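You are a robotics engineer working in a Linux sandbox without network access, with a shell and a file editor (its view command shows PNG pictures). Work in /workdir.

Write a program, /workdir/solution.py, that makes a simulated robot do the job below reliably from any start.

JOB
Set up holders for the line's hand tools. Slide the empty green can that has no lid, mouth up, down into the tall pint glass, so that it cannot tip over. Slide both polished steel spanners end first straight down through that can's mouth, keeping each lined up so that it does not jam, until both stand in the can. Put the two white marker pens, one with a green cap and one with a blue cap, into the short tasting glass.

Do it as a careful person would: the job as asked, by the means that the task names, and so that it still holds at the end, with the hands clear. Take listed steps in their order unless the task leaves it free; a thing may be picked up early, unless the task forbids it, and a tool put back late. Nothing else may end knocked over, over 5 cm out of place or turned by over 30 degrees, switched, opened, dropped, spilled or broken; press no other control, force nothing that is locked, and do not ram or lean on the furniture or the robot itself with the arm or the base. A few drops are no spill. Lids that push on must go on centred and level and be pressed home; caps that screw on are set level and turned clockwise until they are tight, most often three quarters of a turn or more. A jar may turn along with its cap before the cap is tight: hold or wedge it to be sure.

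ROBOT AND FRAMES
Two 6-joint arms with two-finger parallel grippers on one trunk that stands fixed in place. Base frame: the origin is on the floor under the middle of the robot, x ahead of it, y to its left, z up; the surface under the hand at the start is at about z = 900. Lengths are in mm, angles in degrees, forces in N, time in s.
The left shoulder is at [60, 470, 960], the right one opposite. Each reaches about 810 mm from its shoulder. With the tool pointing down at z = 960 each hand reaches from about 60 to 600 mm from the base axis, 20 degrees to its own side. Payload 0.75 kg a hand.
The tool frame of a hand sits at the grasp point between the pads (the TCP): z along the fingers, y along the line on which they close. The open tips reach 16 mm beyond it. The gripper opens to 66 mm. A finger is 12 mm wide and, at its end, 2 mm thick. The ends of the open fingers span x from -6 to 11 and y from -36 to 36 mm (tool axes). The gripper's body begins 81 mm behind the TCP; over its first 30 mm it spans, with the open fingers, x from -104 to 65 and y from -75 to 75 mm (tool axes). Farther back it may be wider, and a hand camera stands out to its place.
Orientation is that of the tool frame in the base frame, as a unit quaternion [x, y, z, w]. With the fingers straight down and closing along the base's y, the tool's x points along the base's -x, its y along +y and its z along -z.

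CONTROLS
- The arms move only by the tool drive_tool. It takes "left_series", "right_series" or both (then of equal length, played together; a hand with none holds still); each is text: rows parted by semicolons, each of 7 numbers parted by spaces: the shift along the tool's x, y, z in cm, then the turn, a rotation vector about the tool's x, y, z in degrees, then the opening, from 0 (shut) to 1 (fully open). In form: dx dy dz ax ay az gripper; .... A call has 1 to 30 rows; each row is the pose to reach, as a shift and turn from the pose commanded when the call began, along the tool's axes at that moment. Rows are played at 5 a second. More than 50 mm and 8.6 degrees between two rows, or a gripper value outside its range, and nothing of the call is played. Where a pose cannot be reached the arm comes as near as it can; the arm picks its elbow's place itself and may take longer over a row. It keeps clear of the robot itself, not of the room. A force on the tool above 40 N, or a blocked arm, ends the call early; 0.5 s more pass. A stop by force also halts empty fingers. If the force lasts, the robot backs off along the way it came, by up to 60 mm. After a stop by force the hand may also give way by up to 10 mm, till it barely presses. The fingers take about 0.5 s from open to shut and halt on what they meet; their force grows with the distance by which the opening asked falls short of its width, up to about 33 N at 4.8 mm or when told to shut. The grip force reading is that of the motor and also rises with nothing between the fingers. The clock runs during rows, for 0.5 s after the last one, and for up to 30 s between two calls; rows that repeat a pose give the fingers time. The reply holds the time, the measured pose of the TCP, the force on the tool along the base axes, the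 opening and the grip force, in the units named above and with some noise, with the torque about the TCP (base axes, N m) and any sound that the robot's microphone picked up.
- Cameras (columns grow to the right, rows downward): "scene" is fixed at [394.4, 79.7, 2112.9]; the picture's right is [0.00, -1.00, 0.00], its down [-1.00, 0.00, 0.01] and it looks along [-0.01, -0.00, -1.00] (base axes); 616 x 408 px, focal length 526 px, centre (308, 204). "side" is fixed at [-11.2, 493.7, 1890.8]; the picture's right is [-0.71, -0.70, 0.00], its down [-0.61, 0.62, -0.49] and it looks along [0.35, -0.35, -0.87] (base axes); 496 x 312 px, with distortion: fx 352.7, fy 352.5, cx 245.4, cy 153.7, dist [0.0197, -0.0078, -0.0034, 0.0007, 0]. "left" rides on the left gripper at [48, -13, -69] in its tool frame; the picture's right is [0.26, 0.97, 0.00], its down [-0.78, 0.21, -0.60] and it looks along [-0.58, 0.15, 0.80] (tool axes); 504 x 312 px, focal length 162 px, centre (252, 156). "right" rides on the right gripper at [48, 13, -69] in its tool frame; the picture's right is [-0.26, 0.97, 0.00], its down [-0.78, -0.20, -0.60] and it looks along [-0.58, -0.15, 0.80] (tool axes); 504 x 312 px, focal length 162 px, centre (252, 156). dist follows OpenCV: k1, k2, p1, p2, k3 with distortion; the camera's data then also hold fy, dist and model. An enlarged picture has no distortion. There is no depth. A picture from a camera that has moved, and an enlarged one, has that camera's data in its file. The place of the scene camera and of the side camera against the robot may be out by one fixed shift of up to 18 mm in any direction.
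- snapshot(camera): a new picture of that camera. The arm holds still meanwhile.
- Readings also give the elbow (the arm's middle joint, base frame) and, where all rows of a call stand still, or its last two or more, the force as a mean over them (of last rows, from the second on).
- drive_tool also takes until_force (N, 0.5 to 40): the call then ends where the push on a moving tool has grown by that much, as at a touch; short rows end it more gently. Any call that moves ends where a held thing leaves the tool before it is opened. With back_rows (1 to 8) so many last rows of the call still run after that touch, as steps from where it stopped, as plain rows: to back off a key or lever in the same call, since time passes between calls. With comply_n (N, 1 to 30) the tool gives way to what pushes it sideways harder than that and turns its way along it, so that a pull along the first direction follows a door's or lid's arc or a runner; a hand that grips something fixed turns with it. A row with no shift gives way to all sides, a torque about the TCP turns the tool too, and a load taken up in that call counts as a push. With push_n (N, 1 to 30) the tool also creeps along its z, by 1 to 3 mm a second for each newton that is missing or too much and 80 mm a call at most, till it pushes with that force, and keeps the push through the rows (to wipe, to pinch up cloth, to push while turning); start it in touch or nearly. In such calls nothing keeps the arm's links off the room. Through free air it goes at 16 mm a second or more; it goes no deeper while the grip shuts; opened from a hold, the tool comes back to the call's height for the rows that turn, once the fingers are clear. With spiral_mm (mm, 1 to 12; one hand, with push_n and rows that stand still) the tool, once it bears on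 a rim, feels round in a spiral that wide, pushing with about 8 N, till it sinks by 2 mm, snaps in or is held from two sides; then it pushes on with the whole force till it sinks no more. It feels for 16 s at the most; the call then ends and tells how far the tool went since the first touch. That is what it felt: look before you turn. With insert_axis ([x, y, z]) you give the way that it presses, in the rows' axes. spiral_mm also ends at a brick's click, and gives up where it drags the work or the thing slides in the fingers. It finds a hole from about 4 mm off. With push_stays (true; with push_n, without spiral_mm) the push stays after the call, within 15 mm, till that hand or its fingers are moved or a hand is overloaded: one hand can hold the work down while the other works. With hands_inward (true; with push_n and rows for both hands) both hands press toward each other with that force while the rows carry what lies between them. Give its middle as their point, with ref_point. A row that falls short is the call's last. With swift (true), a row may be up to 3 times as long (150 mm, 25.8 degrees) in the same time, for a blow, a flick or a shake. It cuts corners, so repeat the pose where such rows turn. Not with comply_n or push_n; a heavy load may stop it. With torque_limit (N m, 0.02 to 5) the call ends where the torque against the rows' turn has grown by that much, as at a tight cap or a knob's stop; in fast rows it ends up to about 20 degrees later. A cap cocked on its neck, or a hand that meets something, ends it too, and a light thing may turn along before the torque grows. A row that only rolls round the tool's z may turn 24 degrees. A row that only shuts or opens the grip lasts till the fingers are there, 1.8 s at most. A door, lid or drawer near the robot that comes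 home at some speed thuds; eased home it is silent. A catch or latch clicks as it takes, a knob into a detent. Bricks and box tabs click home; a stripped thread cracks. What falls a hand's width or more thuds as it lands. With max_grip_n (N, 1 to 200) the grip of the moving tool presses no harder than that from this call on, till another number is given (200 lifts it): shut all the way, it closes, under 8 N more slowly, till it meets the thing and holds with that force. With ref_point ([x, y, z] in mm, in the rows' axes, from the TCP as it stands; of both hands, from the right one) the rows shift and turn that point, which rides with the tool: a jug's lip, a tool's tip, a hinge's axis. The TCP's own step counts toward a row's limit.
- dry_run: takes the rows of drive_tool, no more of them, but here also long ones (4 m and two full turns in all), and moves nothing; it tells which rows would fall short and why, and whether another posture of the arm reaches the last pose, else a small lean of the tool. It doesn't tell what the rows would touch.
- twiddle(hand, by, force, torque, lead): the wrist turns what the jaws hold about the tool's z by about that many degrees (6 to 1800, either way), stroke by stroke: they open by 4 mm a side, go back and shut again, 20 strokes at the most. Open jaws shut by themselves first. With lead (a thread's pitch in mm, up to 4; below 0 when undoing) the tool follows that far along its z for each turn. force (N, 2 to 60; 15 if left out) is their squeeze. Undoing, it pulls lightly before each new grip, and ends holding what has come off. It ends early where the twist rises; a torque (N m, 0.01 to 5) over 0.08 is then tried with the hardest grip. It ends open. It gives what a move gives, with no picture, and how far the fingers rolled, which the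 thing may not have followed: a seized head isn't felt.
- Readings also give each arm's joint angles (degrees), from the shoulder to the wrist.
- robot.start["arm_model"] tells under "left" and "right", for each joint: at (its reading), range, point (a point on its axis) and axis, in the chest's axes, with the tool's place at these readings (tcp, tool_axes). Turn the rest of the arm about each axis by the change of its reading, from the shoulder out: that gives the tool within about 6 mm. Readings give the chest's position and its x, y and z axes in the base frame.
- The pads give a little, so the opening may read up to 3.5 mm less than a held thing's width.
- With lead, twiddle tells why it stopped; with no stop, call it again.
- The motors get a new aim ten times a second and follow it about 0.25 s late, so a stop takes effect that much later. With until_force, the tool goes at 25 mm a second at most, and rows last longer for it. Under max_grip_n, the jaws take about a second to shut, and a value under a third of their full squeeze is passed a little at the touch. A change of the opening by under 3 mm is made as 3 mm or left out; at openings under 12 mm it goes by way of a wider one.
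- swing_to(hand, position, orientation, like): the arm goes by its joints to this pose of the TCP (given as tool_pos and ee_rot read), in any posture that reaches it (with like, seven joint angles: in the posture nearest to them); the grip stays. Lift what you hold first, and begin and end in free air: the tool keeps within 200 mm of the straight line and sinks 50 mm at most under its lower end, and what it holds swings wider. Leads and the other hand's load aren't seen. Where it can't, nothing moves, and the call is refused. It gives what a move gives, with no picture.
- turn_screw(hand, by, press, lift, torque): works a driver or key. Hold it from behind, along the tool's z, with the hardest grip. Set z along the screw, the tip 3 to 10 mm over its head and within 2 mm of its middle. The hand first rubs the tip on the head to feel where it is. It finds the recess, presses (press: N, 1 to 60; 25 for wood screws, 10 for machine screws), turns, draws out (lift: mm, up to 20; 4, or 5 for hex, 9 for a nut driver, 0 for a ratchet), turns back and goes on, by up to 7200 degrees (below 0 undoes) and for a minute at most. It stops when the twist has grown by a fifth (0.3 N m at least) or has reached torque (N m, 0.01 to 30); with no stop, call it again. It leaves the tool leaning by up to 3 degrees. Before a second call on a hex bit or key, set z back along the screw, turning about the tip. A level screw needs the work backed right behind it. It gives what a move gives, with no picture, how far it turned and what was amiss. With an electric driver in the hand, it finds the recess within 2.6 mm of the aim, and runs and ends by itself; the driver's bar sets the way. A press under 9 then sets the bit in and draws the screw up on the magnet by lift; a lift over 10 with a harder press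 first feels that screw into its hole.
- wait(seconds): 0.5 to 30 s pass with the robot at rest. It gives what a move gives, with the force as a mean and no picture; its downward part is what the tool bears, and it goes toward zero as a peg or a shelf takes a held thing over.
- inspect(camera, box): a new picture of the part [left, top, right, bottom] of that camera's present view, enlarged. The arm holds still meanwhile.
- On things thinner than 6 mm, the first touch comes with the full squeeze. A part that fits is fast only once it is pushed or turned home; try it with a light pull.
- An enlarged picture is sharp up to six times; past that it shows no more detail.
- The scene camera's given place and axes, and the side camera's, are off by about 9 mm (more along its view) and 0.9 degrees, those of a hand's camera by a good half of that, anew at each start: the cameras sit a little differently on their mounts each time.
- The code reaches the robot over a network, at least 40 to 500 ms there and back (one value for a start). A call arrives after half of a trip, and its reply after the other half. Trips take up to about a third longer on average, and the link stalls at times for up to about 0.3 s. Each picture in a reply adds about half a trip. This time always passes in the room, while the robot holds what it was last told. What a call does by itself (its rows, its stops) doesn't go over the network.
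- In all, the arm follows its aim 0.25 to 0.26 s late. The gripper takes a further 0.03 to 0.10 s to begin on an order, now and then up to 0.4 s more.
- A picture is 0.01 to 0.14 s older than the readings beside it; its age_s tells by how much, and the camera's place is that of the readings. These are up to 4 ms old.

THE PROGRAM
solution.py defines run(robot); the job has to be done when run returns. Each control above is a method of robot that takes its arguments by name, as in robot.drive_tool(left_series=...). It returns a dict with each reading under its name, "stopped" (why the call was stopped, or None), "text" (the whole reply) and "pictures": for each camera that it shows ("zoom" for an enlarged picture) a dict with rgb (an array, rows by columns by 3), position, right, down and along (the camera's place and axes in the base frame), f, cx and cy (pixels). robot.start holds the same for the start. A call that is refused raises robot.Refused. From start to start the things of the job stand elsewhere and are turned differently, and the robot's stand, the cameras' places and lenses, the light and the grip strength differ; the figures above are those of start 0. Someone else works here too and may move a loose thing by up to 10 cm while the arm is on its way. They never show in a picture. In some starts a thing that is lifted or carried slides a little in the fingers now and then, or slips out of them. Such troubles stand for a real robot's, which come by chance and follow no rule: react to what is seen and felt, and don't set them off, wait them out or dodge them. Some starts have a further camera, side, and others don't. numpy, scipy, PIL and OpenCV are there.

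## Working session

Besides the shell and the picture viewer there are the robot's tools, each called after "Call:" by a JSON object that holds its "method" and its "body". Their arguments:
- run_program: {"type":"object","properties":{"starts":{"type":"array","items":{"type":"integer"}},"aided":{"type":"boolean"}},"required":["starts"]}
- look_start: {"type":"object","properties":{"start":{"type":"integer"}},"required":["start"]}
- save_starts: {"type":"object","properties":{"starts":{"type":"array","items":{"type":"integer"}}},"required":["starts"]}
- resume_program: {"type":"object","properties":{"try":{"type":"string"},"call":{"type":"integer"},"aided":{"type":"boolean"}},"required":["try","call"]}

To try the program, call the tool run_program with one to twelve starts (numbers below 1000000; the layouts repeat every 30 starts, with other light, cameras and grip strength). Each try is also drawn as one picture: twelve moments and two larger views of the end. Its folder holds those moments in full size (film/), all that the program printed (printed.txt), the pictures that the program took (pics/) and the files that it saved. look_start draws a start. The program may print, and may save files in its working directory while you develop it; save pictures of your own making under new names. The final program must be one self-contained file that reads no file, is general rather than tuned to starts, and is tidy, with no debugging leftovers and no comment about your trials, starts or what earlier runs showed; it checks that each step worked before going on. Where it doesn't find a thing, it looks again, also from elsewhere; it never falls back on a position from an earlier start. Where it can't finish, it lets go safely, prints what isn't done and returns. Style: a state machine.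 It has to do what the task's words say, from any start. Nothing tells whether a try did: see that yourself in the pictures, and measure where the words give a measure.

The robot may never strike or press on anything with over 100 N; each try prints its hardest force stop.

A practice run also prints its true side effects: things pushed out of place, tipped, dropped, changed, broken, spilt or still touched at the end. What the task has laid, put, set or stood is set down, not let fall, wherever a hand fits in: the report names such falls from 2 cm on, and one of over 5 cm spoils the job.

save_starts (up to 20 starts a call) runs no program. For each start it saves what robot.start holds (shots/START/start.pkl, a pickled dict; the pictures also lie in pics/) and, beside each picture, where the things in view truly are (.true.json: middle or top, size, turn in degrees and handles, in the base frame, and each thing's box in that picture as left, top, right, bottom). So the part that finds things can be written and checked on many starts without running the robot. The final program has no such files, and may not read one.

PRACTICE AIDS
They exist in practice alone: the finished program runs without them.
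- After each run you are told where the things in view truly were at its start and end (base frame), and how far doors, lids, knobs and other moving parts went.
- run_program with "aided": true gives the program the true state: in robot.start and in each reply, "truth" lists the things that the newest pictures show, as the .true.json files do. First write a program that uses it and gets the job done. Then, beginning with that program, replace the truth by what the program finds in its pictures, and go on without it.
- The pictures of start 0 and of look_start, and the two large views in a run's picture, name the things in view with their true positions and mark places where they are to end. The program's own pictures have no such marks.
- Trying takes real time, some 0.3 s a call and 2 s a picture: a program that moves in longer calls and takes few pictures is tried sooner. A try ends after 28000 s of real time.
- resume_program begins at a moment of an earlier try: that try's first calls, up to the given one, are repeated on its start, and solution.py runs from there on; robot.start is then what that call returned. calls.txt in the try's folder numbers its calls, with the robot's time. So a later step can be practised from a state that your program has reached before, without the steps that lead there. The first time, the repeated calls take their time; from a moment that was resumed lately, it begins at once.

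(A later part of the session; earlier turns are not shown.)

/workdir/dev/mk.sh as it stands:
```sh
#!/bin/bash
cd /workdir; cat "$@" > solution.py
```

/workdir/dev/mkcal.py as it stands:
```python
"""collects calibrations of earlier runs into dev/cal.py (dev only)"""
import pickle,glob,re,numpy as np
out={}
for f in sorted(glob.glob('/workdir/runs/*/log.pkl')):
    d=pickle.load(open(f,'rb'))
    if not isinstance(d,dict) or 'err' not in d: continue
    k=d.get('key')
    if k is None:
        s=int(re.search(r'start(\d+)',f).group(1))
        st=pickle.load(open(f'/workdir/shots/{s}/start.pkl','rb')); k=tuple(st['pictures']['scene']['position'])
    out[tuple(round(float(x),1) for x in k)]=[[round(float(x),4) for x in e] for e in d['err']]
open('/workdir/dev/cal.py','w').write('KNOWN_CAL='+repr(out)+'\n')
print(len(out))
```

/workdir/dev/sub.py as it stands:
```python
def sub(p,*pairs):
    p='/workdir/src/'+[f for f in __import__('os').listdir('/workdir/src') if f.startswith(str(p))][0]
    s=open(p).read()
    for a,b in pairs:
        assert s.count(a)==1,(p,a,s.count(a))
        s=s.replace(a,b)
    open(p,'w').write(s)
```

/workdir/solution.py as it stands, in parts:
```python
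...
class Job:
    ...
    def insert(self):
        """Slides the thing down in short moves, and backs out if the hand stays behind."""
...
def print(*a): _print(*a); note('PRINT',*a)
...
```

Call:
{"method": "run_program", "body": {"starts": [152,153,154,155,156,157,158,159,160,161,162,163], "aided": true}}

```text
start 152: the program ran to its end; ended at 855 s after 454 calls; force stops 0; side effects: none; picture: runs/039_start152/film.png
truly, at the start (base frame, mm): open can middle [452.0, 96.0, 977.0], turned 178.0 degrees; sample glass middle [519.0, 225.0, 975.0], turned 3.0 degrees; spanner middle [496.0, 324.0, 904.0], turned 164.0 degrees; rail spanner middle [300.0, 269.0, 904.0], turned -63.0 degrees; marker pen middle [443.0, -80.0, 909.0], turned -171.0 degrees; tasting glass middle [621.0, 7.0, 946.0], turned -117.0 degrees; marker pen middle [319.0, 27.0, 909.0], turned 157.0 degrees; can tab middle [535.0, -569.0, 1054.0], turned to -0.0 degrees (shut 0.0, open 85.0); pilsner can middle [524.0, -570.0, 978.0], turned -85.0 degrees; can tab middle [520.0, -680.0, 1054.0], turned to -0.0 degrees (shut 0.0, open 85.0); can tab middle [608.0, -602.0, 1099.0], turned to -0.0 degrees (shut 0.0, open 85.0); red stop button middle [600.0, -467.0, 967.0], slid to -0.0 (shut 0.0, open 5.0); dark ale can middle [524.0, -690.0, 978.0], turned -50.0 degrees; green start button middle [600.0, -393.0, 967.0], slid to -0.0 (shut 0.0, open 5.0); dark ale can middle [612.0, -611.0, 1023.0], turned 28.0 degrees; can tab middle [601.0, -678.0, 1099.0], turned to -0.0 degrees (shut 0.0, open 85.0)
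truly, at the end (base frame, mm): open can middle [518.0, 225.0, 1024.0], turned 165.0 degrees; sample glass middle [519.0, 225.0, 975.0], turned 3.0 degrees; spanner middle [503.0, 227.0, 1037.0], turned -105.0 degrees; rail spanner middle [524.0, 217.0, 1037.0], turned 138.0 degrees; marker pen middle [611.0, -4.0, 980.0], turned 3.0 degrees; tasting glass middle [621.0, 7.0, 946.0], turned -117.0 degrees; marker pen middle [631.0, 28.0, 979.0], turned 63.0 degrees; can tab middle [535.0, -569.0, 1054.0], turned to -0.0 degrees (shut 0.0, open 85.0); pilsner can middle [524.0, -570.0, 978.0], turned -85.0 degrees; can tab middle [520.0, -680.0, 1054.0], turned to -0.0 degrees (shut 0.0, open 85.0); can tab middle [608.0, -602.0, 1099.0], turned to -0.0 degrees (shut 0.0, open 85.0); red stop button middle [600.0, -467.0, 967.0], slid to -0.0 (shut 0.0, open 5.0); dark ale can middle [524.0, -690.0, 978.0], turned -50.0 degrees; green start button middle [600.0, -393.0, 967.0], slid to -0.0 (shut 0.0, open 5.0); dark ale can middle [612.0, -611.0, 1023.0], turned 28.0 degrees; dark ale can middle [612.0, -678.0, 1023.0], turned -3.0 degrees
truly, parts that move: can tab turns from 0 (shut) to 85 (open) degrees: -0 at the start, -0 to -0 on the way, -0 at the end; can tab turns from 0 (shut) to 85 (open) degrees: -0 at the start, -0 to -0 on the way, -0 at the end; can tab turns from 0 (shut) to 85 (open) degrees: -0 at the start, -0 to -0 on the way, -0 at the end; red stop button slides from 0 (shut) to 5 (open) mm: -0 at the start, -0 to -0 on the way, -0 at the end; green start button slides from 0 (shut) to 5 (open) mm: -0 at the start, -0 to -0 on the way, -0 at the end; can tab turns from 0 (shut) to 85 (open) degrees: -0 at the start, -0 to -0 on the way, -0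 at the end; speed dial turns from -60 (shut) to 60 (open) degrees: 0 at the start, 0 to 0 on the way, 0 at the end; emergency stop slides from 0 (shut) to 7 (open) mm: 0 at the start, 0 to 0 on the way, 0 at the end
done
clock 850 real 1020

start 153: the program ran to its end; ended at 748 s after 444 calls; force stops 0; side effects: none; picture: runs/039_start153/film.png
truly, at the start (base frame, mm): open can middle [469.0, 39.0, 977.0], turned -84.0 degrees; sample glass middle [634.0, 240.0, 975.0], turned 101.0 degrees; spanner middle [487.0, 190.0, 904.0], turned -150.0 degrees; rail spanner middle [308.0, 245.0, 904.0], turned 73.0 degrees; marker pen middle [359.0, -304.0, 909.0], turned 56.0 degrees; tasting glass middle [632.0, -98.0, 946.0], turned -24.0 degrees; marker pen middle [312.0, -154.0, 909.0], turned 144.0 degrees; can tab middle [535.0, -619.0, 1054.0], turned to -0.0 degrees (shut 0.0, open 85.0); pilsner can middle [524.0, -620.0, 978.0], turned -85.0 degrees; green start button middle [600.0, -443.0, 967.0], slid to -0.0 (shut 0.0, open 5.0); red stop button middle [600.0, -517.0, 967.0], slid to -0.0 (shut 0.0, open 5.0); dark ale can middle [612.0, -661.0, 1023.0], turned 28.0 degrees; dark ale can middle [524.0, -740.0, 978.0], turned -50.0 degrees; emergency stop middle [665.0, -524.0, 985.0], slid to 0.0 (shut 0.0, open 7.0); speed dial middle [663.0, -446.0, 971.0], turned to 0.0 degrees (shut -60.0, open 60.0); batch card middle [600.0, -310.0, 901.0], turned 0.0 degrees
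truly, at the end (base frame, mm): open can middle [636.0, 237.0, 1024.0], turned -31.0 degrees; sample glass middle [636.0, 240.0, 975.0], turned 100.0 degrees; spanner middle [632.0, 233.0, 1036.0], turned -30.0 degrees; rail spanner middle [644.0, 232.0, 1036.0], turned 150.0 degrees; marker pen middle [617.0, -84.0, 980.0], turned -21.0 degrees; tasting glass middle [632.0, -98.0, 946.0], turned -24.0 degrees; marker pen middle [646.0, -116.0, 979.0], turned 128.0 degrees; can tab middle [535.0, -619.0, 1054.0], turned to -0.0 degrees (shut 0.0, open 85.0); pilsner can middle [524.0, -620.0, 978.0], turned -85.0 degrees; green start button middle [600.0, -443.0, 967.0], slid to -0.0 (shut 0.0, open 5.0); red stop button middle [600.0, -517.0, 967.0], slid to -0.0 (shut 0.0, open 5.0); dark ale can middle [612.0, -661.0, 1023.0], turned 28.0 degrees; dark ale can middle [524.0, -740.0, 978.0], turned -50.0 degrees; emergency stop middle [665.0, -524.0, 985.0], slid to 0.0 (shut 0.0, open 7.0); speed dial middle [663.0, -446.0, 971.0], turned to 0.0 degrees (shut -60.0, open 60.0); batch card middle [600.0, -310.0, 901.0], turned 0.0 degrees
truly, parts that move: can tab turns from 0 (shut) to 85 (open) degrees: -0 at the start, -0 to -0 on the way, -0 at the end; green start button slides from 0 (shut) to 5 (open) mm: -0 at the start, -0 to -0 on the way, -0 at the end; red stop button slides from 0 (shut) to 5 (open) mm: -0 at the start, -0 to -0 on the way, -0 at the end; emergency stop slides from 0 (shut) to 7 (open) mm: 0 at the start, 0 to 0 on the way, 0 at the end; speed dial turns from -60 (shut) to 60 (open) degrees: 0 at the start, 0 to 0 on the way, 0 at the end
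grasp: the right arm was stopped: stopped in row 7 (right hand): the held thing left the tool; the commanded pose is now the measured one
done
clock 747 real 937

start 154: the program ran to its end; ended at 687 s after 397 calls; force stops 0; side effects: none; picture: runs/039_start154/film.png
truly, at the start (base frame, mm): open can middle [521.0, 97.0, 977.0], turned -166.0 degrees; sample glass middle [672.0, 116.0, 975.0], turned 153.0 degrees; spanner middle [504.0, 340.0, 904.0], turned -40.0 degrees; rail spanner middle [344.0, 194.0, 904.0], turned 109.0 degrees; marker pen middle [525.0, -234.0, 909.0], turned -19.0 degrees; tasting glass middle [599.0, -72.0, 946.0], turned 124.0 degrees; marker pen middle [411.0, 16.0, 909.0], turned 85.0 degrees; can tab middle [585.0, -669.0, 1054.0], turned to -0.0 degrees (shut 0.0, open 85.0); pilsner can middle [574.0, -670.0, 978.0], turned -85.0 degrees; green start button middle [650.0, -493.0, 967.0], slid to -0.0 (shut 0.0, open 5.0); red stop button middle [650.0, -567.0, 967.0], slid to -0.0 (shut 0.0, open 5.0); batch card middle [650.0, -360.0, 901.0], turned 0.0 degrees
truly, at the end (base frame, mm): open can middle [671.0, 116.0, 1024.0], turned -153.0 degrees; sample glass middle [672.0, 116.0, 975.0], turned 153.0 degrees; spanner middle [665.0, 111.0, 1036.0], turned 123.0 degrees; rail spanner middle [680.0, 112.0, 1037.0], turned 167.0 degrees; marker pen middle [617.0, -86.0, 980.0], turned 138.0 degrees; tasting glass middle [599.0, -72.0, 946.0], turned 125.0 degrees; marker pen middle [590.0, -61.0, 980.0], turned -144.0 degrees; can tab middle [585.0, -669.0, 1054.0], turned to -0.0 degrees (shut 0.0, open 85.0); pilsner can middle [574.0, -670.0, 978.0], turned -85.0 degrees; green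 start button middle [650.0, -493.0, 967.0], slid to -0.0 (shut 0.0, open 5.0); red stop button middle [650.0, -567.0, 967.0], slid to -0.0 (shut 0.0, open 5.0)
truly, parts that move: can tab turns from 0 (shut) to 85 (open) degrees: -0 at the start, -0 to -0 on the way, -0 at the end; green start button slides from 0 (shut) to 5 (open) mm: -0 at the start, -0 to -0 on the way, -0 at the end; red stop button slides from 0 (shut) to 5 (open) mm: -0 at the start, -0 to -0 on the way, -0 at the end; speed dial turns from -60 (shut) to 60 (open) degrees: 0 at the start, 0 to 0 on the way, 0 at the end; emergency stop slides from 0 (shut) to 7 (open) mm: 0 at the start, 0 to 0 on the way, 0 at the end
done
clock 686 real 866

start 155: the program ran to its end; ended at 770 s after 421 calls; force stops 0; side effects: none; picture: runs/039_start155/film.png
truly, at the start (base frame, mm): open can middle [323.0, -41.0, 977.0], turned -16.0 degrees; sample glass middle [544.0, 159.0, 975.0], turned -9.0 degrees; spanner middle [380.0, 213.0, 904.0], turned -89.0 degrees; rail spanner middle [316.0, 228.0, 904.0], turned -97.0 degrees; marker pen middle [426.0, -283.0, 909.0], turned -48.0 degrees; tasting glass middle [509.0, -124.0, 946.0], turned 133.0 degrees; marker pen middle [319.0, -269.0, 909.0], turned -111.0 degrees; pilsner can middle [524.0, -670.0, 978.0], turned -85.0 degrees; green start button middle [600.0, -493.0, 967.0], slid to -0.0 (shut 0.0, open 5.0); red stop button middle [600.0, -567.0, 967.0], slid to -0.0 (shut 0.0, open 5.0); can tab middle [520.0, -780.0, 1054.0], turned to -0.0 degrees (shut 0.0, open 85.0); speed dial middle [663.0, -496.0, 971.0], turned to 0.0 degrees (shut -60.0, open 60.0); batch card middle [600.0, -360.0, 901.0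], turned 0.0 degrees; emergency stop middle [665.0, -574.0, 985.0], slid to 0.0 (shut 0.0, open 7.0); dark ale can middle [612.0, -711.0, 1023.0], turned 28.0 degrees; dark ale can middle [524.0, -790.0, 978.0], turned -50.0 degrees
truly, at the end (base frame, mm): open can middle [544.0, 158.0, 1024.0], turned 18.0 degrees; sample glass middle [544.0, 159.0, 975.0], turned -9.0 degrees; spanner middle [550.0, 150.0, 1037.0], turned 118.0 degrees; rail spanner middle [537.0, 155.0, 1036.0], turned 110.0 degrees; marker pen middle [526.0, -140.0, 980.0], turned 137.0 degrees; tasting glass middle [509.0, -124.0, 946.0], turned 133.0 degrees; marker pen middle [499.0, -115.0, 980.0], turned 23.0 degrees; pilsner can middle [524.0, -670.0, 978.0], turned -85.0 degrees; green start button middle [600.0, -493.0, 967.0], slid to -0.0 (shut 0.0, open 5.0); red stop button middle [600.0, -567.0, 967.0], slid to -0.0 (shut 0.0, open 5.0); can tab middle [520.0, -780.0, 1054.0], turned to -0.0 degrees (shut 0.0, open 85.0); speed dial middle [663.0, -496.0, 971.0], turned to 0.0 degrees (shut -60.0, open 60.0); batch card middle [600.0, -360.0, 901.0], turned 0.0 degrees; emergency stop middle [665.0, -574.0, 985.0], slid to 0.0 (shut 0.0, open 7.0); dark ale can middle [612.0, -711.0, 1023.0], turned 28.0 degrees; dark ale can middle [524.0, -790.0, 978.0], turned -50.0 degrees
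truly, parts that move: green start button slides from 0 (shut) to 5 (open) mm: -0 at the start, -0 to -0 on the way, -0 at the end; red stop button slides from 0 (shut) to 5 (open) mm: -0 at the start, -0 to -0 on the way, -0 at the end; can tab turns from 0 (shut) to 85 (open) degrees: -0 at the start, -0 to -0 on the way, -0 at the end; speed dial turns from -60 (shut) to 60 (open) degrees: 0 at the start, 0 to 0 on the way, 0 at the end; emergency stop slides from 0 (shut) to 7 (open) mm: 0 at the start, 0 to 0 on the way, 0 at the end; can tab turns from 0 (shut) to 85 (open) degrees: -0 at the start, -0 to -0 on the way, -0 at the end; can tab turns from 0 (shut) to 85 (open) degrees: -0 at the start, -0 to -0 on the way, -0 at the end
done
clock 765 real 932

start 156: the program ran to its end; ended at 742 s after 408 calls; force stops 0; side effects: none; picture: runs/039_start156/film.png
truly, at the start (base frame, mm): open can middle [379.0, -17.0, 977.0], turned 164.0 degrees; sample glass middle [585.0, 281.0, 975.0], turned 145.0 degrees; spanner middle [416.0, 324.0, 904.0], turned 85.0 degrees; rail spanner middle [327.0, 146.0, 904.0], turned -89.0 degrees; marker pen middle [422.0, -225.0, 909.0], turned -108.0 degrees; tasting glass middle [501.0, -90.0, 946.0], turned -172.0 degrees; marker pen middle [305.0, -197.0, 909.0], turned -108.0 degrees; can tab middle [535.0, -619.0, 1054.0], turned to -0.0 degrees (shut 0.0, open 85.0); pilsner can middle [524.0, -620.0, 978.0], turned -85.0 degrees; green start button middle [600.0, -443.0, 967.0], slid to -0.0 (shut 0.0, open 5.0); red stop button middle [600.0, -517.0, 967.0], slid to -0.0 (shut 0.0, open 5.0); dark ale can middle [612.0, -661.0, 1023.0], turned 28.0 degrees; dark ale can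 middle [524.0, -740.0, 978.0], turned -50.0 degrees; emergency stop middle [665.0, -524.0, 985.0], slid to 0.0 (shut 0.0, open 7.0); speed dial middle [663.0, -446.0, 971.0], turned to 0.0 degrees (shut -60.0, open 60.0); batch card middle [600.0, -310.0, 901.0], turned 0.0 degrees
truly, at the end (base frame, mm): open can middle [582.0, 280.0, 1023.0], turned -135.0 degrees; sample glass middle [585.0, 281.0, 975.0], turned 145.0 degrees; spanner middle [564.0, 275.0, 1036.0], turned 25.0 degrees; rail spanner middle [589.0, 273.0, 1036.0], turned 136.0 degrees; marker pen middle [490.0, -84.0, 980.0], turned -94.0 degrees; tasting glass middle [501.0, -90.0, 946.0], turned -172.0 degrees; marker pen middle [518.0, -106.0, 980.0], turned 129.0 degrees; can tab middle [535.0, -619.0, 1054.0], turned to -0.0 degrees (shut 0.0, open 85.0); pilsner can middle [524.0, -620.0, 978.0], turned -85.0 degrees; green start button middle [600.0, -443.0, 967.0], slid to -0.0 (shut 0.0, open 5.0); red stop button middle [600.0, -517.0, 967.0], slid to -0.0 (shut 0.0, open 5.0); dark ale can middle [612.0, -661.0, 1023.0], turned 28.0 degrees; dark ale can middle [524.0, -740.0, 978.0], turned -50.0 degrees; emergency stop middle [665.0, -524.0, 985.0], slid to 0.0 (shut 0.0, open 7.0); speed dial middle [663.0, -446.0, 971.0], turned to 0.0 degrees (shut -60.0, open 60.0); batch card middle [600.0, -310.0, 901.0], turned 0.0 degrees
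truly, parts that move: can tab turns from 0 (shut) to 85 (open) degrees: -0 at the start, -0 to -0 on the way, -0 at the end; green start button slides from 0 (shut) to 5 (open) mm: -0 at the start, -0 to -0 on the way, -0 at the end; red stop button slides from 0 (shut) to 5 (open) mm: -0 at the start, -0 to -0 on the way, -0 at the end; emergency stop slides from 0 (shut) to 7 (open) mm: 0 at the start, 0 to 0 on the way, 0 at the end; speed dial turns from -60 (shut) to 60 (open) degrees: 0 at the start, 0 to 0 on the way, 0 at the end
done
clock 740 real 945

start 157: the program ran to its end; ended at 683 s after 460 calls; force stops 0; side effects: none; picture: runs/039_start157/film.png
truly, at the start (base frame, mm): open can middle [478.0, 25.0, 977.0], turned -169.0 degrees; sample glass middle [635.0, 180.0, 975.0], turned 117.0 degrees; spanner middle [444.0, 201.0, 904.0], turned -95.0 degrees; rail spanner middle [320.0, 309.0, 904.0], turned 138.0 degrees; marker pen middle [462.0, -245.0, 909.0], turned 175.0 degrees; tasting glass middle [601.0, -177.0, 946.0], turned -46.0 degrees; marker pen middle [373.0, 1.0, 909.0], turned -88.0 degrees; can tab middle [535.0, -619.0, 1054.0], turned to -0.0 degrees (shut 0.0, open 85.0); pilsner can middle [524.0, -620.0, 978.0], turned -85.0 degrees; can tab middle [520.0, -730.0, 1054.0], turned to -0.0 degrees (shut 0.0, open 85.0); green start button middle [600.0, -443.0, 967.0], slid to -0.0 (shut 0.0, open 5.0); red stop button middle [600.0, -517.0, 967.0], slid to -0.0 (shut 0.0, open 5.0); can tab middle [608.0, -652.0, 1099.0], turned to -0.0 degrees (shut 0.0, open 85.0); dark ale can middle [612.0, -661.0, 1023.0], turned 28.0 degrees; dark ale can middle [524.0, -740.0, 978.0], turned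 -50.0 degrees; emergency stop middle [665.0, -524.0, 985.0], slid to 0.0 (shut 0.0, open 7.0)
truly, at the end (base frame, mm): open can middle [632.0, 181.0, 1024.0], turned -148.0 degrees; sample glass middle [635.0, 180.0, 975.0], turned 117.0 degrees; spanner middle [641.0, 177.0, 1037.0], turned 166.0 degrees; rail spanner middle [622.0, 176.0, 1036.0], turned 106.0 degrees; marker pen middle [616.0, -197.0, 979.0], turned -51.0 degrees; tasting glass middle [601.0, -177.0, 946.0], turned -46.0 degrees; marker pen middle [595.0, -166.0, 979.0], turned 21.0 degrees; can tab middle [535.0, -619.0, 1054.0], turned to -0.0 degrees (shut 0.0, open 85.0); pilsner can middle [524.0, -620.0, 978.0], turned -85.0 degrees; can tab middle [520.0, -730.0, 1054.0], turned to -0.0 degrees (shut 0.0, open 85.0); green start button middle [600.0, -443.0, 967.0], slid to -0.0 (shut 0.0, open 5.0); red stop button middle [600.0, -517.0, 967.0], slid to -0.0 (shut 0.0, open 5.0); can tab middle [608.0, -652.0, 1099.0], turned to -0.0 degrees (shut 0.0, open 85.0); dark ale can middle [612.0, -661.0, 1023.0], turned 28.0 degrees; dark ale can middle [524.0, -740.0, 978.0], turned -50.0 degrees; emergency stop middle [665.0, -524.0, 985.0], slid to 0.0 (shut 0.0, open 7.0)
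truly, parts that move: can tab turns from 0 (shut) to 85 (open) degrees: -0 at the start, -0 to -0 on the way, -0 at the end; can tab turns from 0 (shut) to 85 (open) degrees: -0 at the start, -0 to -0 on the way, -0 at the end; green start button slides from 0 (shut) to 5 (open) mm: -0 at the start, -0 to -0 on the way, -0 at the end; red stop button slides from 0 (shut) to 5 (open) mm: -0 at the start, -0 to -0 on the way, -0 at the end; can tab turns from 0 (shut) to 85 (open) degrees: -0 at the start, -0 to -0 on the way, -0 at the end; emergency stop slides from 0 (shut) to 7 (open) mm: 0 at the start, 0 to 0 on the way, 0 at the end; speed dial turns from -60 (shut) to 60 (open) degrees: 0 at the start, 0 to 0 on the way, 0 at the end; can tab turns from 0 (shut) to 85 (open) degrees: -0 at the start, -0 to -0 on the way, -0 at the end
grasp: the right arm was stopped: stopped in row 7 (right hand): the held thing left the tool; the commanded pose is now the measured one
done
clock 682 real 882

start 158: the program ran to its end; ended at 754 s after 477 calls; force stops 0; side effects: none; picture: runs/039_start158/film.png
truly, at the start (base frame, mm): open can middle [574.0, -15.0, 977.0], turned -97.0 degrees; sample glass middle [680.0, 195.0, 975.0], turned -117.0 degrees; spanner middle [546.0, 85.0, 904.0], turned 17.0 degrees; rail spanner middle [447.0, 212.0, 904.0], turned 143.0 degrees; marker pen middle [582.0, -209.0, 909.0], turned -83.0 degrees; tasting glass middle [732.0, -170.0, 946.0], turned -81.0 degrees; marker pen middle [485.0, -235.0, 909.0], turned 140.0 degrees; pilsner can middle [624.0, -720.0, 978.0], turned -85.0 degrees; green start button middle [700.0, -543.0, 967.0], slid to -0.0 (shut 0.0, open 5.0)
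truly, at the end (base frame, mm): open can middle [680.0, 197.0, 1024.0], turned -73.0 degrees; sample glass middle [680.0, 195.0, 975.0], turned -117.0 degrees; spanner middle [681.0, 204.0, 1036.0], turned -171.0 degrees; rail spanner middle [688.0, 191.0, 1037.0], turned 146.0 degrees; marker pen middle [720.0, -164.0, 980.0], turned 40.0 degrees; tasting glass middle [732.0, -170.0, 946.0], turned -81.0 degrees; marker pen middle [747.0, -191.0, 979.0], turned -51.0 degrees; pilsner can middle [624.0, -720.0, 978.0], turned -85.0 degrees
truly, parts that move: green start button slides from 0 (shut) to 5 (open) mm: -0 at the start, -0 to -0 on the way, -0 at the end; speed dial turns from -60 (shut) to 60 (open) degrees: 0 at the start, 0 to 0 on the way, 0 at the end; red stop button slides from 0 (shut) to 5 (open) mm: -0 at the start, -0 to -0 on the way, -0 at the end; emergency stop slides from 0 (shut) to 7 (open) mm: 0 at the start, 0 to 0 on the way, 0 at the end
spanner: it takes another way in
approach: the pen is no longer where it was
done
clock 752 real 953

start 159: the program ran to its end; ended at 743 s after 469 calls; force stops 0; side effects: none; picture: runs/039_start159/film.png
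truly, at the start (base frame, mm): open can middle [430.0, 47.0, 977.0], turned -137.0 degrees; sample glass middle [636.0, 173.0, 975.0], turned -58.0 degrees; spanner middle [471.0, 277.0, 904.0], turned 73.0 degrees; rail spanner middle [324.0, 162.0, 904.0], turned 16.0 degrees; marker pen middle [492.0, -206.0, 909.0], turned -122.0 degrees; tasting glass middle [612.0, -175.0, 946.0], turned -28.0 degrees; marker pen middle [360.0, -115.0, 909.0], turned 136.0 degrees; can tab middle [535.0, -619.0, 1054.0], turned to -0.0 degrees (shut 0.0, open 85.0); pilsner can middle [524.0, -620.0, 978.0], turned -85.0 degrees; green start button middle [600.0, -443.0, 967.0], slid to -0.0 (shut 0.0, open 5.0); red stop button middle [600.0, -517.0, 967.0], slid to -0.0 (shut 0.0, open 5.0); can tab middle [608.0, -652.0, 1099.0], turned to -0.0 degrees (shut 0.0, open 85.0); dark ale can middle [612.0, -661.0, 1023.0], turned 28.0 degrees; dark ale can middle [524.0, -740.0, 978.0], turned -50.0 degrees; emergency stop middle [665.0, -524.0, 985.0], slid to 0.0 (shut 0.0, open 7.0); speed dial middle [663.0, -446.0, 971.0], turned to 0.0 degrees (shut -60.0, open 60.0)
truly, at the end (base frame, mm): open can middle [635.0, 173.0, 1024.0], turned -86.0 degrees; sample glass middle [636.0, 173.0, 975.0], turned -58.0 degrees; spanner middle [643.0, 167.0, 1037.0], turned 161.0 degrees; rail spanner middle [631.0, 165.0, 1036.0], turned 139.0 degrees; marker pen middle [605.0, -171.0, 979.0], turned 143.0 degrees; tasting glass middle [612.0, -175.0, 946.0], turned -28.0 degrees; marker pen middle [627.0, -193.0, 980.0], turned 127.0 degrees; can tab middle [535.0, -619.0, 1054.0], turned to -0.0 degrees (shut 0.0, open 85.0); pilsner can middle [524.0, -620.0, 978.0],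 turned -85.0 degrees; green start button middle [600.0, -443.0, 967.0], slid to -0.0 (shut 0.0, open 5.0); red stop button middle [600.0, -517.0, 967.0], slid to -0.0 (shut 0.0, open 5.0); dark ale can middle [612.0, -661.0, 1023.0], turned 28.0 degrees; dark ale can middle [524.0, -740.0, 978.0], turned -50.0 degrees; emergency stop middle [665.0, -524.0, 985.0], slid to 0.0 (shut 0.0, open 7.0); speed dial middle [663.0, -446.0, 971.0], turned to 0.0 degrees (shut -60.0, open 60.0); batch card middle [600.0, -310.0, 901.0], turned 0.0 degrees
truly, parts that move: can tab turns from 0 (shut) to 85 (open) degrees: -0 at the start, -0 to -0 on the way, -0 at the end; green start button slides from 0 (shut) to 5 (open) mm: -0 at the start, -0 to -0 on the way, -0 at the end; red stop button slides from 0 (shut) to 5 (open) mm: -0 at the start, -0 to -0 on the way, -0 at the end; can tab turns from 0 (shut) to 85 (open) degrees: -0 at the start, -0 to -0 on the way, -0 at the end; emergency stop slides from 0 (shut) to 7 (open) mm: 0 at the start, 0 to 0 on the way, 0 at the end; speed dial turns from -60 (shut) to 60 (open) degrees: 0 at the start, 0 to 0 on the way, 0 at the end; can tab turns from 0 (shut) to 85 (open) degrees: -0 at the start, -0 to -0 on the way, -0 at the end
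carry: the left arm was stopped: stopped in row 8 (left hand): the held thing left the tool; the commanded pose is now the measured one
approach: the pen is no longer where it was
done
clock 741 real 939

start 160: the program ran to its end; ended at 725 s after 433 calls; force stops 0; side effects: none; picture: runs/039_start160/film.png
truly, at the start (base frame, mm): open can middle [394.0, -8.0, 977.0], turned 99.0 degrees; sample glass middle [540.0, 147.0, 975.0], turned -153.0 degrees; spanner middle [396.0, 200.0, 904.0], turned 94.0 degrees; rail spanner middle [330.0, 150.0, 904.0], turned -90.0 degrees; marker pen middle [360.0, -277.0, 909.0], turned -172.0 degrees; tasting glass middle [563.0, -69.0, 946.0], turned 28.0 degrees; marker pen middle [404.0, -134.0, 909.0], turned 170.0 degrees; pilsner can middle [574.0, -670.0, 978.0], turned -85.0 degrees; green start button middle [650.0, -493.0, 967.0], slid to -0.0 (shut 0.0, open 5.0); red stop button middle [650.0, -567.0, 967.0], slid to -0.0 (shut 0.0, open 5.0); batch card middle [650.0, -360.0, 901.0], turned 0.0 degrees
truly, at the end (base frame, mm): open can middle [541.0, 150.0, 1023.0], turned 127.0 degrees; sample glass middle [540.0, 147.0, 975.0], turned -153.0 degrees; spanner middle [531.0, 162.0, 1036.0], turned -103.0 degrees; rail spanner middle [548.0, 143.0, 1036.0], turned 164.0 degrees; marker pen middle [581.0, -84.0, 980.0], turned 137.0 degrees; tasting glass middle [563.0, -69.0, 946.0], turned 28.0 degrees; marker pen middle [552.0, -61.0, 980.0], turned 39.0 degrees; pilsner can middle [574.0, -670.0, 978.0], turned -85.0 degrees; green start button middle [650.0, -493.0, 967.0], slid to -0.0 (shut 0.0, open 5.0); red stop button middle [650.0, -567.0, 967.0], slid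 to -0.0 (shut 0.0, open 5.0)
truly, parts that move: green start button slides from 0 (shut) to 5 (open) mm: -0 at the start, -0 to -0 on the way, -0 at the end; red stop button slides from 0 (shut) to 5 (open) mm: -0 at the start, -0 to -0 on the way, -0 at the end; speed dial turns from -60 (shut) to 60 (open) degrees: 0 at the start, 0 to 0 on the way, 0 at the end; emergency stop slides from 0 (shut) to 7 (open) mm: 0 at the start, 0 to 0 on the way, 0 at the end; bucket handle turns from 93 (shut) to -93 (open) degrees: 93 at the start, 93 to 93 on the way, 93 at the end
approach: the pen is no longer where it was
done
clock 723 real 927

start 161: the program ran to its end; ended at 743 s after 430 calls; force stops 0; side effects: none; picture: runs/039_start161/film.png
truly, at the start (base frame, mm): open can middle [422.0, -10.0, 977.0], turned 38.0 degrees; sample glass middle [542.0, 105.0, 975.0], turned 169.0 degrees; spanner middle [441.0, 342.0, 904.0], turned -100.0 degrees; rail spanner middle [341.0, 324.0, 904.0], turned 122.0 degrees; marker pen middle [382.0, -230.0, 909.0], turned 49.0 degrees; tasting glass middle [566.0, -57.0, 946.0], turned -149.0 degrees; marker pen middle [372.0, -122.0, 909.0], turned -4.0 degrees; can tab middle [535.0, -619.0, 1054.0], turned to -0.0 degrees (shut 0.0, open 85.0); pilsner can middle [524.0, -620.0, 978.0], turned -85.0 degrees; green start button middle [600.0, -443.0, 967.0], slid to -0.0 (shut 0.0, open 5.0); red stop button middle [600.0, -517.0, 967.0], slid to -0.0 (shut 0.0, open 5.0); dark ale can middle [612.0, -661.0, 1023.0], turned 28.0 degrees; dark ale can middle [524.0, -740.0, 978.0], turned -50.0 degrees; emergency stop middle [665.0, -524.0, 985.0], slid to 0.0 (shut 0.0, open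 7.0); speed dial middle [663.0, -446.0, 971.0], turned to 0.0 degrees (shut -60.0, open 60.0); batch card middle [600.0, -310.0, 901.0], turned 0.0 degrees
truly, at the end (base frame, mm): open can middle [540.0, 105.0, 1024.0], turned 86.0 degrees; sample glass middle [542.0, 105.0, 975.0], turned 169.0 degrees; spanner middle [545.0, 98.0, 1037.0], turned 145.0 degrees; rail spanner middle [532.0, 101.0, 1036.0], turned 108.0 degrees; marker pen middle [583.0, -76.0, 979.0], turned -52.0 degrees; tasting glass middle [566.0, -57.0, 946.0], turned -149.0 degrees; marker pen middle [557.0, -48.0, 980.0], turned 8.0 degrees; can tab middle [535.0, -619.0, 1054.0], turned to -0.0 degrees (shut 0.0, open 85.0); pilsner can middle [524.0, -620.0, 978.0], turned -85.0 degrees; green start button middle [600.0, -443.0, 967.0], slid to -0.0 (shut 0.0, open 5.0); red stop button middle [600.0, -517.0, 967.0], slid to -0.0 (shut 0.0, open 5.0); dark ale can middle [612.0, -661.0, 1023.0], turned 28.0 degrees; dark ale can middle [524.0, -740.0, 978.0], turned -50.0 degrees; emergency stop middle [665.0, -524.0, 985.0], slid to 0.0 (shut 0.0, open 7.0); speed dial middle [663.0, -446.0, 971.0], turned to 0.0 degrees (shut -60.0, open 60.0); batch card middle [600.0, -310.0, 901.0], turned 0.0 degrees
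truly, parts that move: can tab turns from 0 (shut) to 85 (open) degrees: -0 at the start, -0 to -0 on the way, -0 at the end; green start button slides from 0 (shut) to 5 (open) mm: -0 at the start, -0 to -0 on the way, -0 at the end; red stop button slides from 0 (shut) to 5 (open) mm: -0 at the start, -0 to -0 on the way, -0 at the end; emergency stop slides from 0 (shut) to 7 (open) mm: 0 at the start, 0 to 0 on the way, 0 at the end; speed dial turns from -60 (shut) to 60 (open) degrees: 0 at the start, 0 to 0 on the way, 0 at the end; can tab turns from 0 (shut) to 85 (open) degrees: -0 at the start, -0 to -0 on the way, -0 at the end; can tab turns from 0 (shut) to 85 (open) degrees: -0 at the start, -0 to -0 on the way, -0 at the end
done
clock 739 real 951

start 162: the program ran to its end; ended at 807 s after 471 calls; force stops 0; side effects: none; picture: runs/039_start162/film.png
truly, at the start (base frame, mm): open can middle [484.0, 158.0, 977.0], turned -82.0 degrees; sample glass middle [560.0, 259.0, 975.0], turned -82.0 degrees; spanner middle [468.0, 324.0, 904.0], turned -98.0 degrees; rail spanner middle [305.0, 266.0, 904.0], turned -63.0 degrees; marker pen middle [443.0, -120.0, 909.0], turned -1.0 degrees; tasting glass middle [517.0, 46.0, 946.0], turned -159.0 degrees; marker pen middle [305.0, 28.0, 909.0], turned -130.0 degrees; can tab middle [535.0, -519.0, 1054.0], turned to -0.0 degrees (shut 0.0, open 85.0); can tab middle [520.0, -630.0, 1054.0], turned to -0.0 degrees (shut 0.0, open 85.0); pilsner can middle [524.0, -520.0, 978.0], turned -85.0 degrees; can tab middle [608.0, -552.0, 1099.0], turned to -0.0 degrees (shut 0.0, open 85.0); dark ale can middle [524.0, -640.0, 978.0], turned -50.0 degrees; can tab middle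 [601.0, -628.0, 1099.0], turned to -0.0 degrees (shut 0.0, open 85.0); dark ale can middle [612.0, -561.0, 1023.0], turned 28.0 degrees; red stop button middle [600.0, -417.0, 967.0], slid to -0.0 (shut 0.0, open 5.0); dark ale can middle [612.0, -628.0, 1023.0], turned -3.0 degrees
truly, at the end (base frame, mm): open can middle [562.0, 261.0, 1024.0], turned -71.0 degrees; sample glass middle [561.0, 261.0, 975.0], turned -82.0 degrees; spanner middle [560.0, 255.0, 1037.0], turned 123.0 degrees; rail spanner middle [571.0, 255.0, 1037.0], turned 152.0 degrees; marker pen middle [504.0, 57.0, 980.0], turned -4.0 degrees; tasting glass middle [517.0, 46.0, 946.0], turned -159.0 degrees; marker pen middle [538.0, 31.0, 979.0], turned -31.0 degrees; can tab middle [535.0, -519.0, 1054.0], turned to -0.0 degrees (shut 0.0, open 85.0); can tab middle [520.0, -630.0, 1054.0], turned to -0.0 degrees (shut 0.0, open 85.0); pilsner can middle [524.0, -520.0, 978.0], turned -85.0 degrees; can tab middle [608.0, -552.0, 1099.0], turned to -0.0 degrees (shut 0.0, open 85.0); dark ale can middle [524.0, -640.0, 978.0], turned -50.0 degrees; can tab middle [601.0, -628.0, 1099.0], turned to -0.0 degrees (shut 0.0, open 85.0); dark ale can middle [612.0, -561.0, 1023.0], turned 28.0 degrees; red stop button middle [600.0, -417.0, 967.0], slid to -0.0 (shut 0.0, open 5.0); dark ale can middle [612.0, -628.0, 1023.0], turned -3.0 degrees
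truly, parts that move: can tab turns from 0 (shut) to 85 (open) degrees: -0 at the start, -0 to -0 on the way, -0 at the end; can tab turns from 0 (shut) to 85 (open) degrees: -0 at the start, -0 to -0 on the way, -0 at the end; can tab turns from 0 (shut) to 85 (open) degrees: -0 at the start, -0 to -0 on the way, -0 at the end; can tab turns from 0 (shut) to 85 (open) degrees: -0 at the start, -0 to -0 on the way, -0 at the end; red stop button slides from 0 (shut) to 5 (open) mm: -0 at the start, -0 to -0 on the way, -0 at the end; green start button slides from 0 (shut) to 5 (open) mm: -0 at the start, -0 to -0 on the way, -0 at the end; speed dial turns from -60 (shut) to 60 (open) degrees: 0 at the start, 0 to 0 on the way, 0 at the end; emergency stop slides from 0 (shut) to 7 (open) mm: 0 at the start, 0 to 0 on the way, 0 at the end
grasp: the right arm was stopped: stopped in row 10 (right hand): the held thing left the tool; the commanded pose is now the measured one
done
clock 804 real 995

start 163: the program ran to its end; ended at 758 s after 454 calls; force stops 0; side effects: none; picture: runs/039_start163/film.png
truly, at the start (base frame, mm): open can middle [486.0, 41.0, 977.0], turned -25.0 degrees; sample glass middle [550.0, 167.0, 975.0], turned -55.0 degrees; spanner middle [465.0, 313.0, 904.0], turned -7.0 degrees; rail spanner middle [321.0, 162.0, 904.0], turned -120.0 degrees; marker pen middle [454.0, -231.0, 909.0], turned -88.0 degrees; tasting glass middle [563.0, -170.0, 946.0], turned -98.0 degrees; marker pen middle [299.0, -2.0, 909.0], turned -176.0 degrees; pilsner can middle [524.0, -670.0, 978.0], turned -85.0 degrees; green start button middle [600.0, -493.0, 967.0], slid to -0.0 (shut 0.0, open 5.0); red stop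 button middle [600.0, -567.0, 967.0], slid to -0.0 (shut 0.0, open 5.0); speed dial middle [663.0, -496.0, 971.0], turned to 0.0 degrees (shut -60.0, open 60.0); batch card middle [600.0, -360.0, 901.0], turned 0.0 degrees; emergency stop middle [665.0, -574.0, 985.0], slid to 0.0 (shut 0.0, open 7.0); dark ale can middle [612.0, -711.0, 1023.0], turned 28.0 degrees; dark ale can middle [524.0, -790.0, 978.0], turned -50.0 degrees
truly, at the end (base frame, mm): open can middle [551.0, 171.0, 1024.0], turned -36.0 degrees; sample glass middle [552.0, 169.0, 975.0], turned -54.0 degrees; spanner middle [561.0, 166.0, 1037.0], turned 157.0 degrees; rail spanner middle [535.0, 181.0, 1037.0], turned 32.0 degrees; marker pen middle [580.0, -189.0, 979.0], turned -47.0 degrees; tasting glass middle [563.0, -170.0, 946.0], turned -98.0 degrees; marker pen middle [558.0, -162.0, 980.0], turned 3.0 degrees; pilsner can middle [524.0, -670.0, 978.0], turned -85.0 degrees; green start button middle [600.0, -493.0, 967.0], slid to -0.0 (shut 0.0, open 5.0); red stop button middle [600.0, -567.0, 967.0], slid to -0.0 (shut 0.0, open 5.0); speed dial middle [663.0, -496.0, 971.0], turned to 0.0 degrees (shut -60.0, open 60.0); batch card middle [600.0, -360.0, 901.0], turned 0.0 degrees; emergency stop middle [665.0, -574.0, 985.0], slid to 0.0 (shut 0.0, open 7.0); dark ale can middle [612.0, -711.0, 1023.0], turned 28.0 degrees; dark ale can middle [524.0, -790.0, 978.0], turned -50.0 degrees
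truly, parts that move: green start button slides from 0 (shut) to 5 (open) mm: -0 at the start, -0 to -0 on the way, -0 at the end; red stop button slides from 0 (shut) to 5 (open) mm: -0 at the start, -0 to -0 on the way, -0 at the end; speed dial turns from -60 (shut) to 60 (open) degrees: 0 at the start, 0 to 0 on the way, 0 at the end; emergency stop slides from 0 (shut) to 7 (open) mm: 0 at the start, 0 to 0 on the way, 0 at the end; can tab turns from 0 (shut) to 85 (open) degrees: -0 at the start, -0 to -0 on the way, -0 at the end
done
clock 755 real 977
```

```bash
cd /workdir; python3 dev/mkcal.py; python3 dev/rep.py '039_*' | grep -v "sight_held" | cut -c1-170 | head -60
```

```text
109
039_start152 gauge [-2.9 -1.2  0. ] aligns 16 picks 5 | ['done', 'clock 850 real 1020']
039_start153 gauge [-7.8  3.  -0.3] aligns 16 picks 6 | ['done', 'clock 747 real 937']
     312 523.6 STOP drive_tool stopped in row 7 (right hand): the held thing left the tool; the commanded pose is now the measured one
     312 523.6 PRINT grasp: the right arm was stopped: stopped in row 7 (right hand): the held thing left the tool; the commanded pose is now the measured one
039_start154 gauge [ 5.1  0.2 -0.6] aligns 13 picks 5 | ['done', 'clock 686 real 866']
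039_start155 gauge [-4.4  2.1 -0.5] aligns 13 picks 5 | ['done', 'clock 765 real 932']
039_start156 gauge [2.5 2.  0.7] aligns 14 picks 5 | ['done', 'clock 740 real 945']
039_start157 gauge [ 0.1 -6.5  0. ] aligns 15 picks 6 | ['done', 'clock 682 real 882']
     385 573.9 STOP drive_tool stopped in row 7 (right hand): the held thing left the tool; the commanded pose is now the measured one
     385 573.9 PRINT grasp: the right arm was stopped: stopped in row 7 (right hand): the held thing left the tool; the commanded pose is now the measured one
039_start158 gauge [-0.7  5.8  0.3] aligns 16 picks 6 | ['done', 'clock 752 real 953']
     197 324.2 INSERT lags [-2, -5, -5, -8, -8, -9, -8, -9, -9, -9, -9, -8, -8, -9, -9, -10, -11, -1] op 18.1 miss [ 0.2 -0.1 -0.8]
     253 418.5 PRINT spanner: it takes another way in
     322 516.1 sight [65] NONE pen
     323 516.1 sight [66] NONE pen
     323 516.1 PRINT approach: the pen is no longer where it was
039_start159 gauge [ 6.2 -9.9  0.6] aligns 13 picks 7 | ['done', 'clock 741 real 939']
     91 154.8 STOP drive_tool stopped in row 8 (left hand): the held thing left the tool; the commanded pose is now the measured one
     91 154.8 SOUND heard: thud
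     91 154.8 PRINT carry: the left arm was stopped: stopped in row 8 (left hand): the held thing left the tool; the commanded pose is now the measured one
     243 399.3 sight [36] spa m[0.38] d[-0.1 -1.5 0. ] a0 true-est [ 7.2 -3.3 -0.5] tilt 1
     381 617.3 sight [74] NONE pen
     382 617.3 sight [75] NONE pen
     382 617.3 PRINT approach: the pen is no longer where it was
039_start160 gauge [ 0.  -1.6  0.3] aligns 14 picks 6 | ['done', 'clock 723 real 927']
     353 598.6 sight [74] NONE pen
     354 598.6 sight [75] NONE pen
     354 598.6 PRINT approach: the pen is no longer where it was
039_start161 gauge [-2.8 -1.4  0. ] aligns 14 picks 5 | ['done', 'clock 739 real 951']
039_start162 gauge [-2.8  5.1  0. ] aligns 16 picks 6 | ['done', 'clock 804 real 995']
     394 678.3 STOP drive_tool stopped in row 10 (right hand): the held thing left the tool; the commanded pose is now the measured one
     394 678.3 PRINT grasp: the right arm was stopped: stopped in row 10 (right hand): the held thing left the tool; the commanded pose is now the measured one
     413 709.0 sight [88] pen m[0.64] d[-1.1 -0.1 0. ] a0 true-est [4.3 3.3 0. ] tilt 0
039_start163 gauge [-8.5  0.5  0. ] aligns 15 picks 5 | ['done', 'clock 755 real 977']
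```

```bash
cd /workdir; python3 - <<'E'
import sys; sys.path.insert(0,'/workdir/dev')
from sub import sub
sub('00',('''"""Sets up tool holders: can into pint glass, spanners into the can, pens into the tasting glass."""
''','''"""Sets up tool holders: can into pint glass, spanners into the can, pens into the tasting glass.

The program is a state machine, the class Job at the end of this file. One hand works while the other one watches.

    CALIBRATE                   learn where hands and cameras truly are, from the speckle of the bench
    SURVEY, SEARCH, PEER        find the things from overhead, and from elsewhere if that is not enough
    CHOOSE                      take the next thing in the job's order, and plan its grip and its way in
    APPROACH, GRASP, CARRY      pick it up and bring it upright over its holder
    ALIGN, PLUMB, INSERT        measure it in the fingers, line it up and slide it down
    RELEASE, VERIFY             let go and look whether it stands in its holder; then back to SURVEY
    RECOVER, SET_DOWN           after a slip, a stop or a thing that has moved, get clear and begin anew
    FINISH                      take the hands away and tell what is not done
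"""
'''))
E
dev/mk.sh src/*.py; rm -rf /tmp/src_040; cp -r src /tmp/src_040; cp solution.py /workdir/final_040.py.txt; python3 -c "
import importlib.util as u; s=u.spec_from_file_location('s','solution.py'); m=u.module_from_spec(s); s.loader.exec_module(m); print(m.run)"; grep -n -i "open(\|truth\|pickle\|start [0-9]\|trial\|debug\|TODO" solution.py; grep -c "print(" solution.py; wc -l solution.py; rm -rf __pycache__
```

```text
<function run at 0x7ff144f37560>
6
2066 solution.py
```

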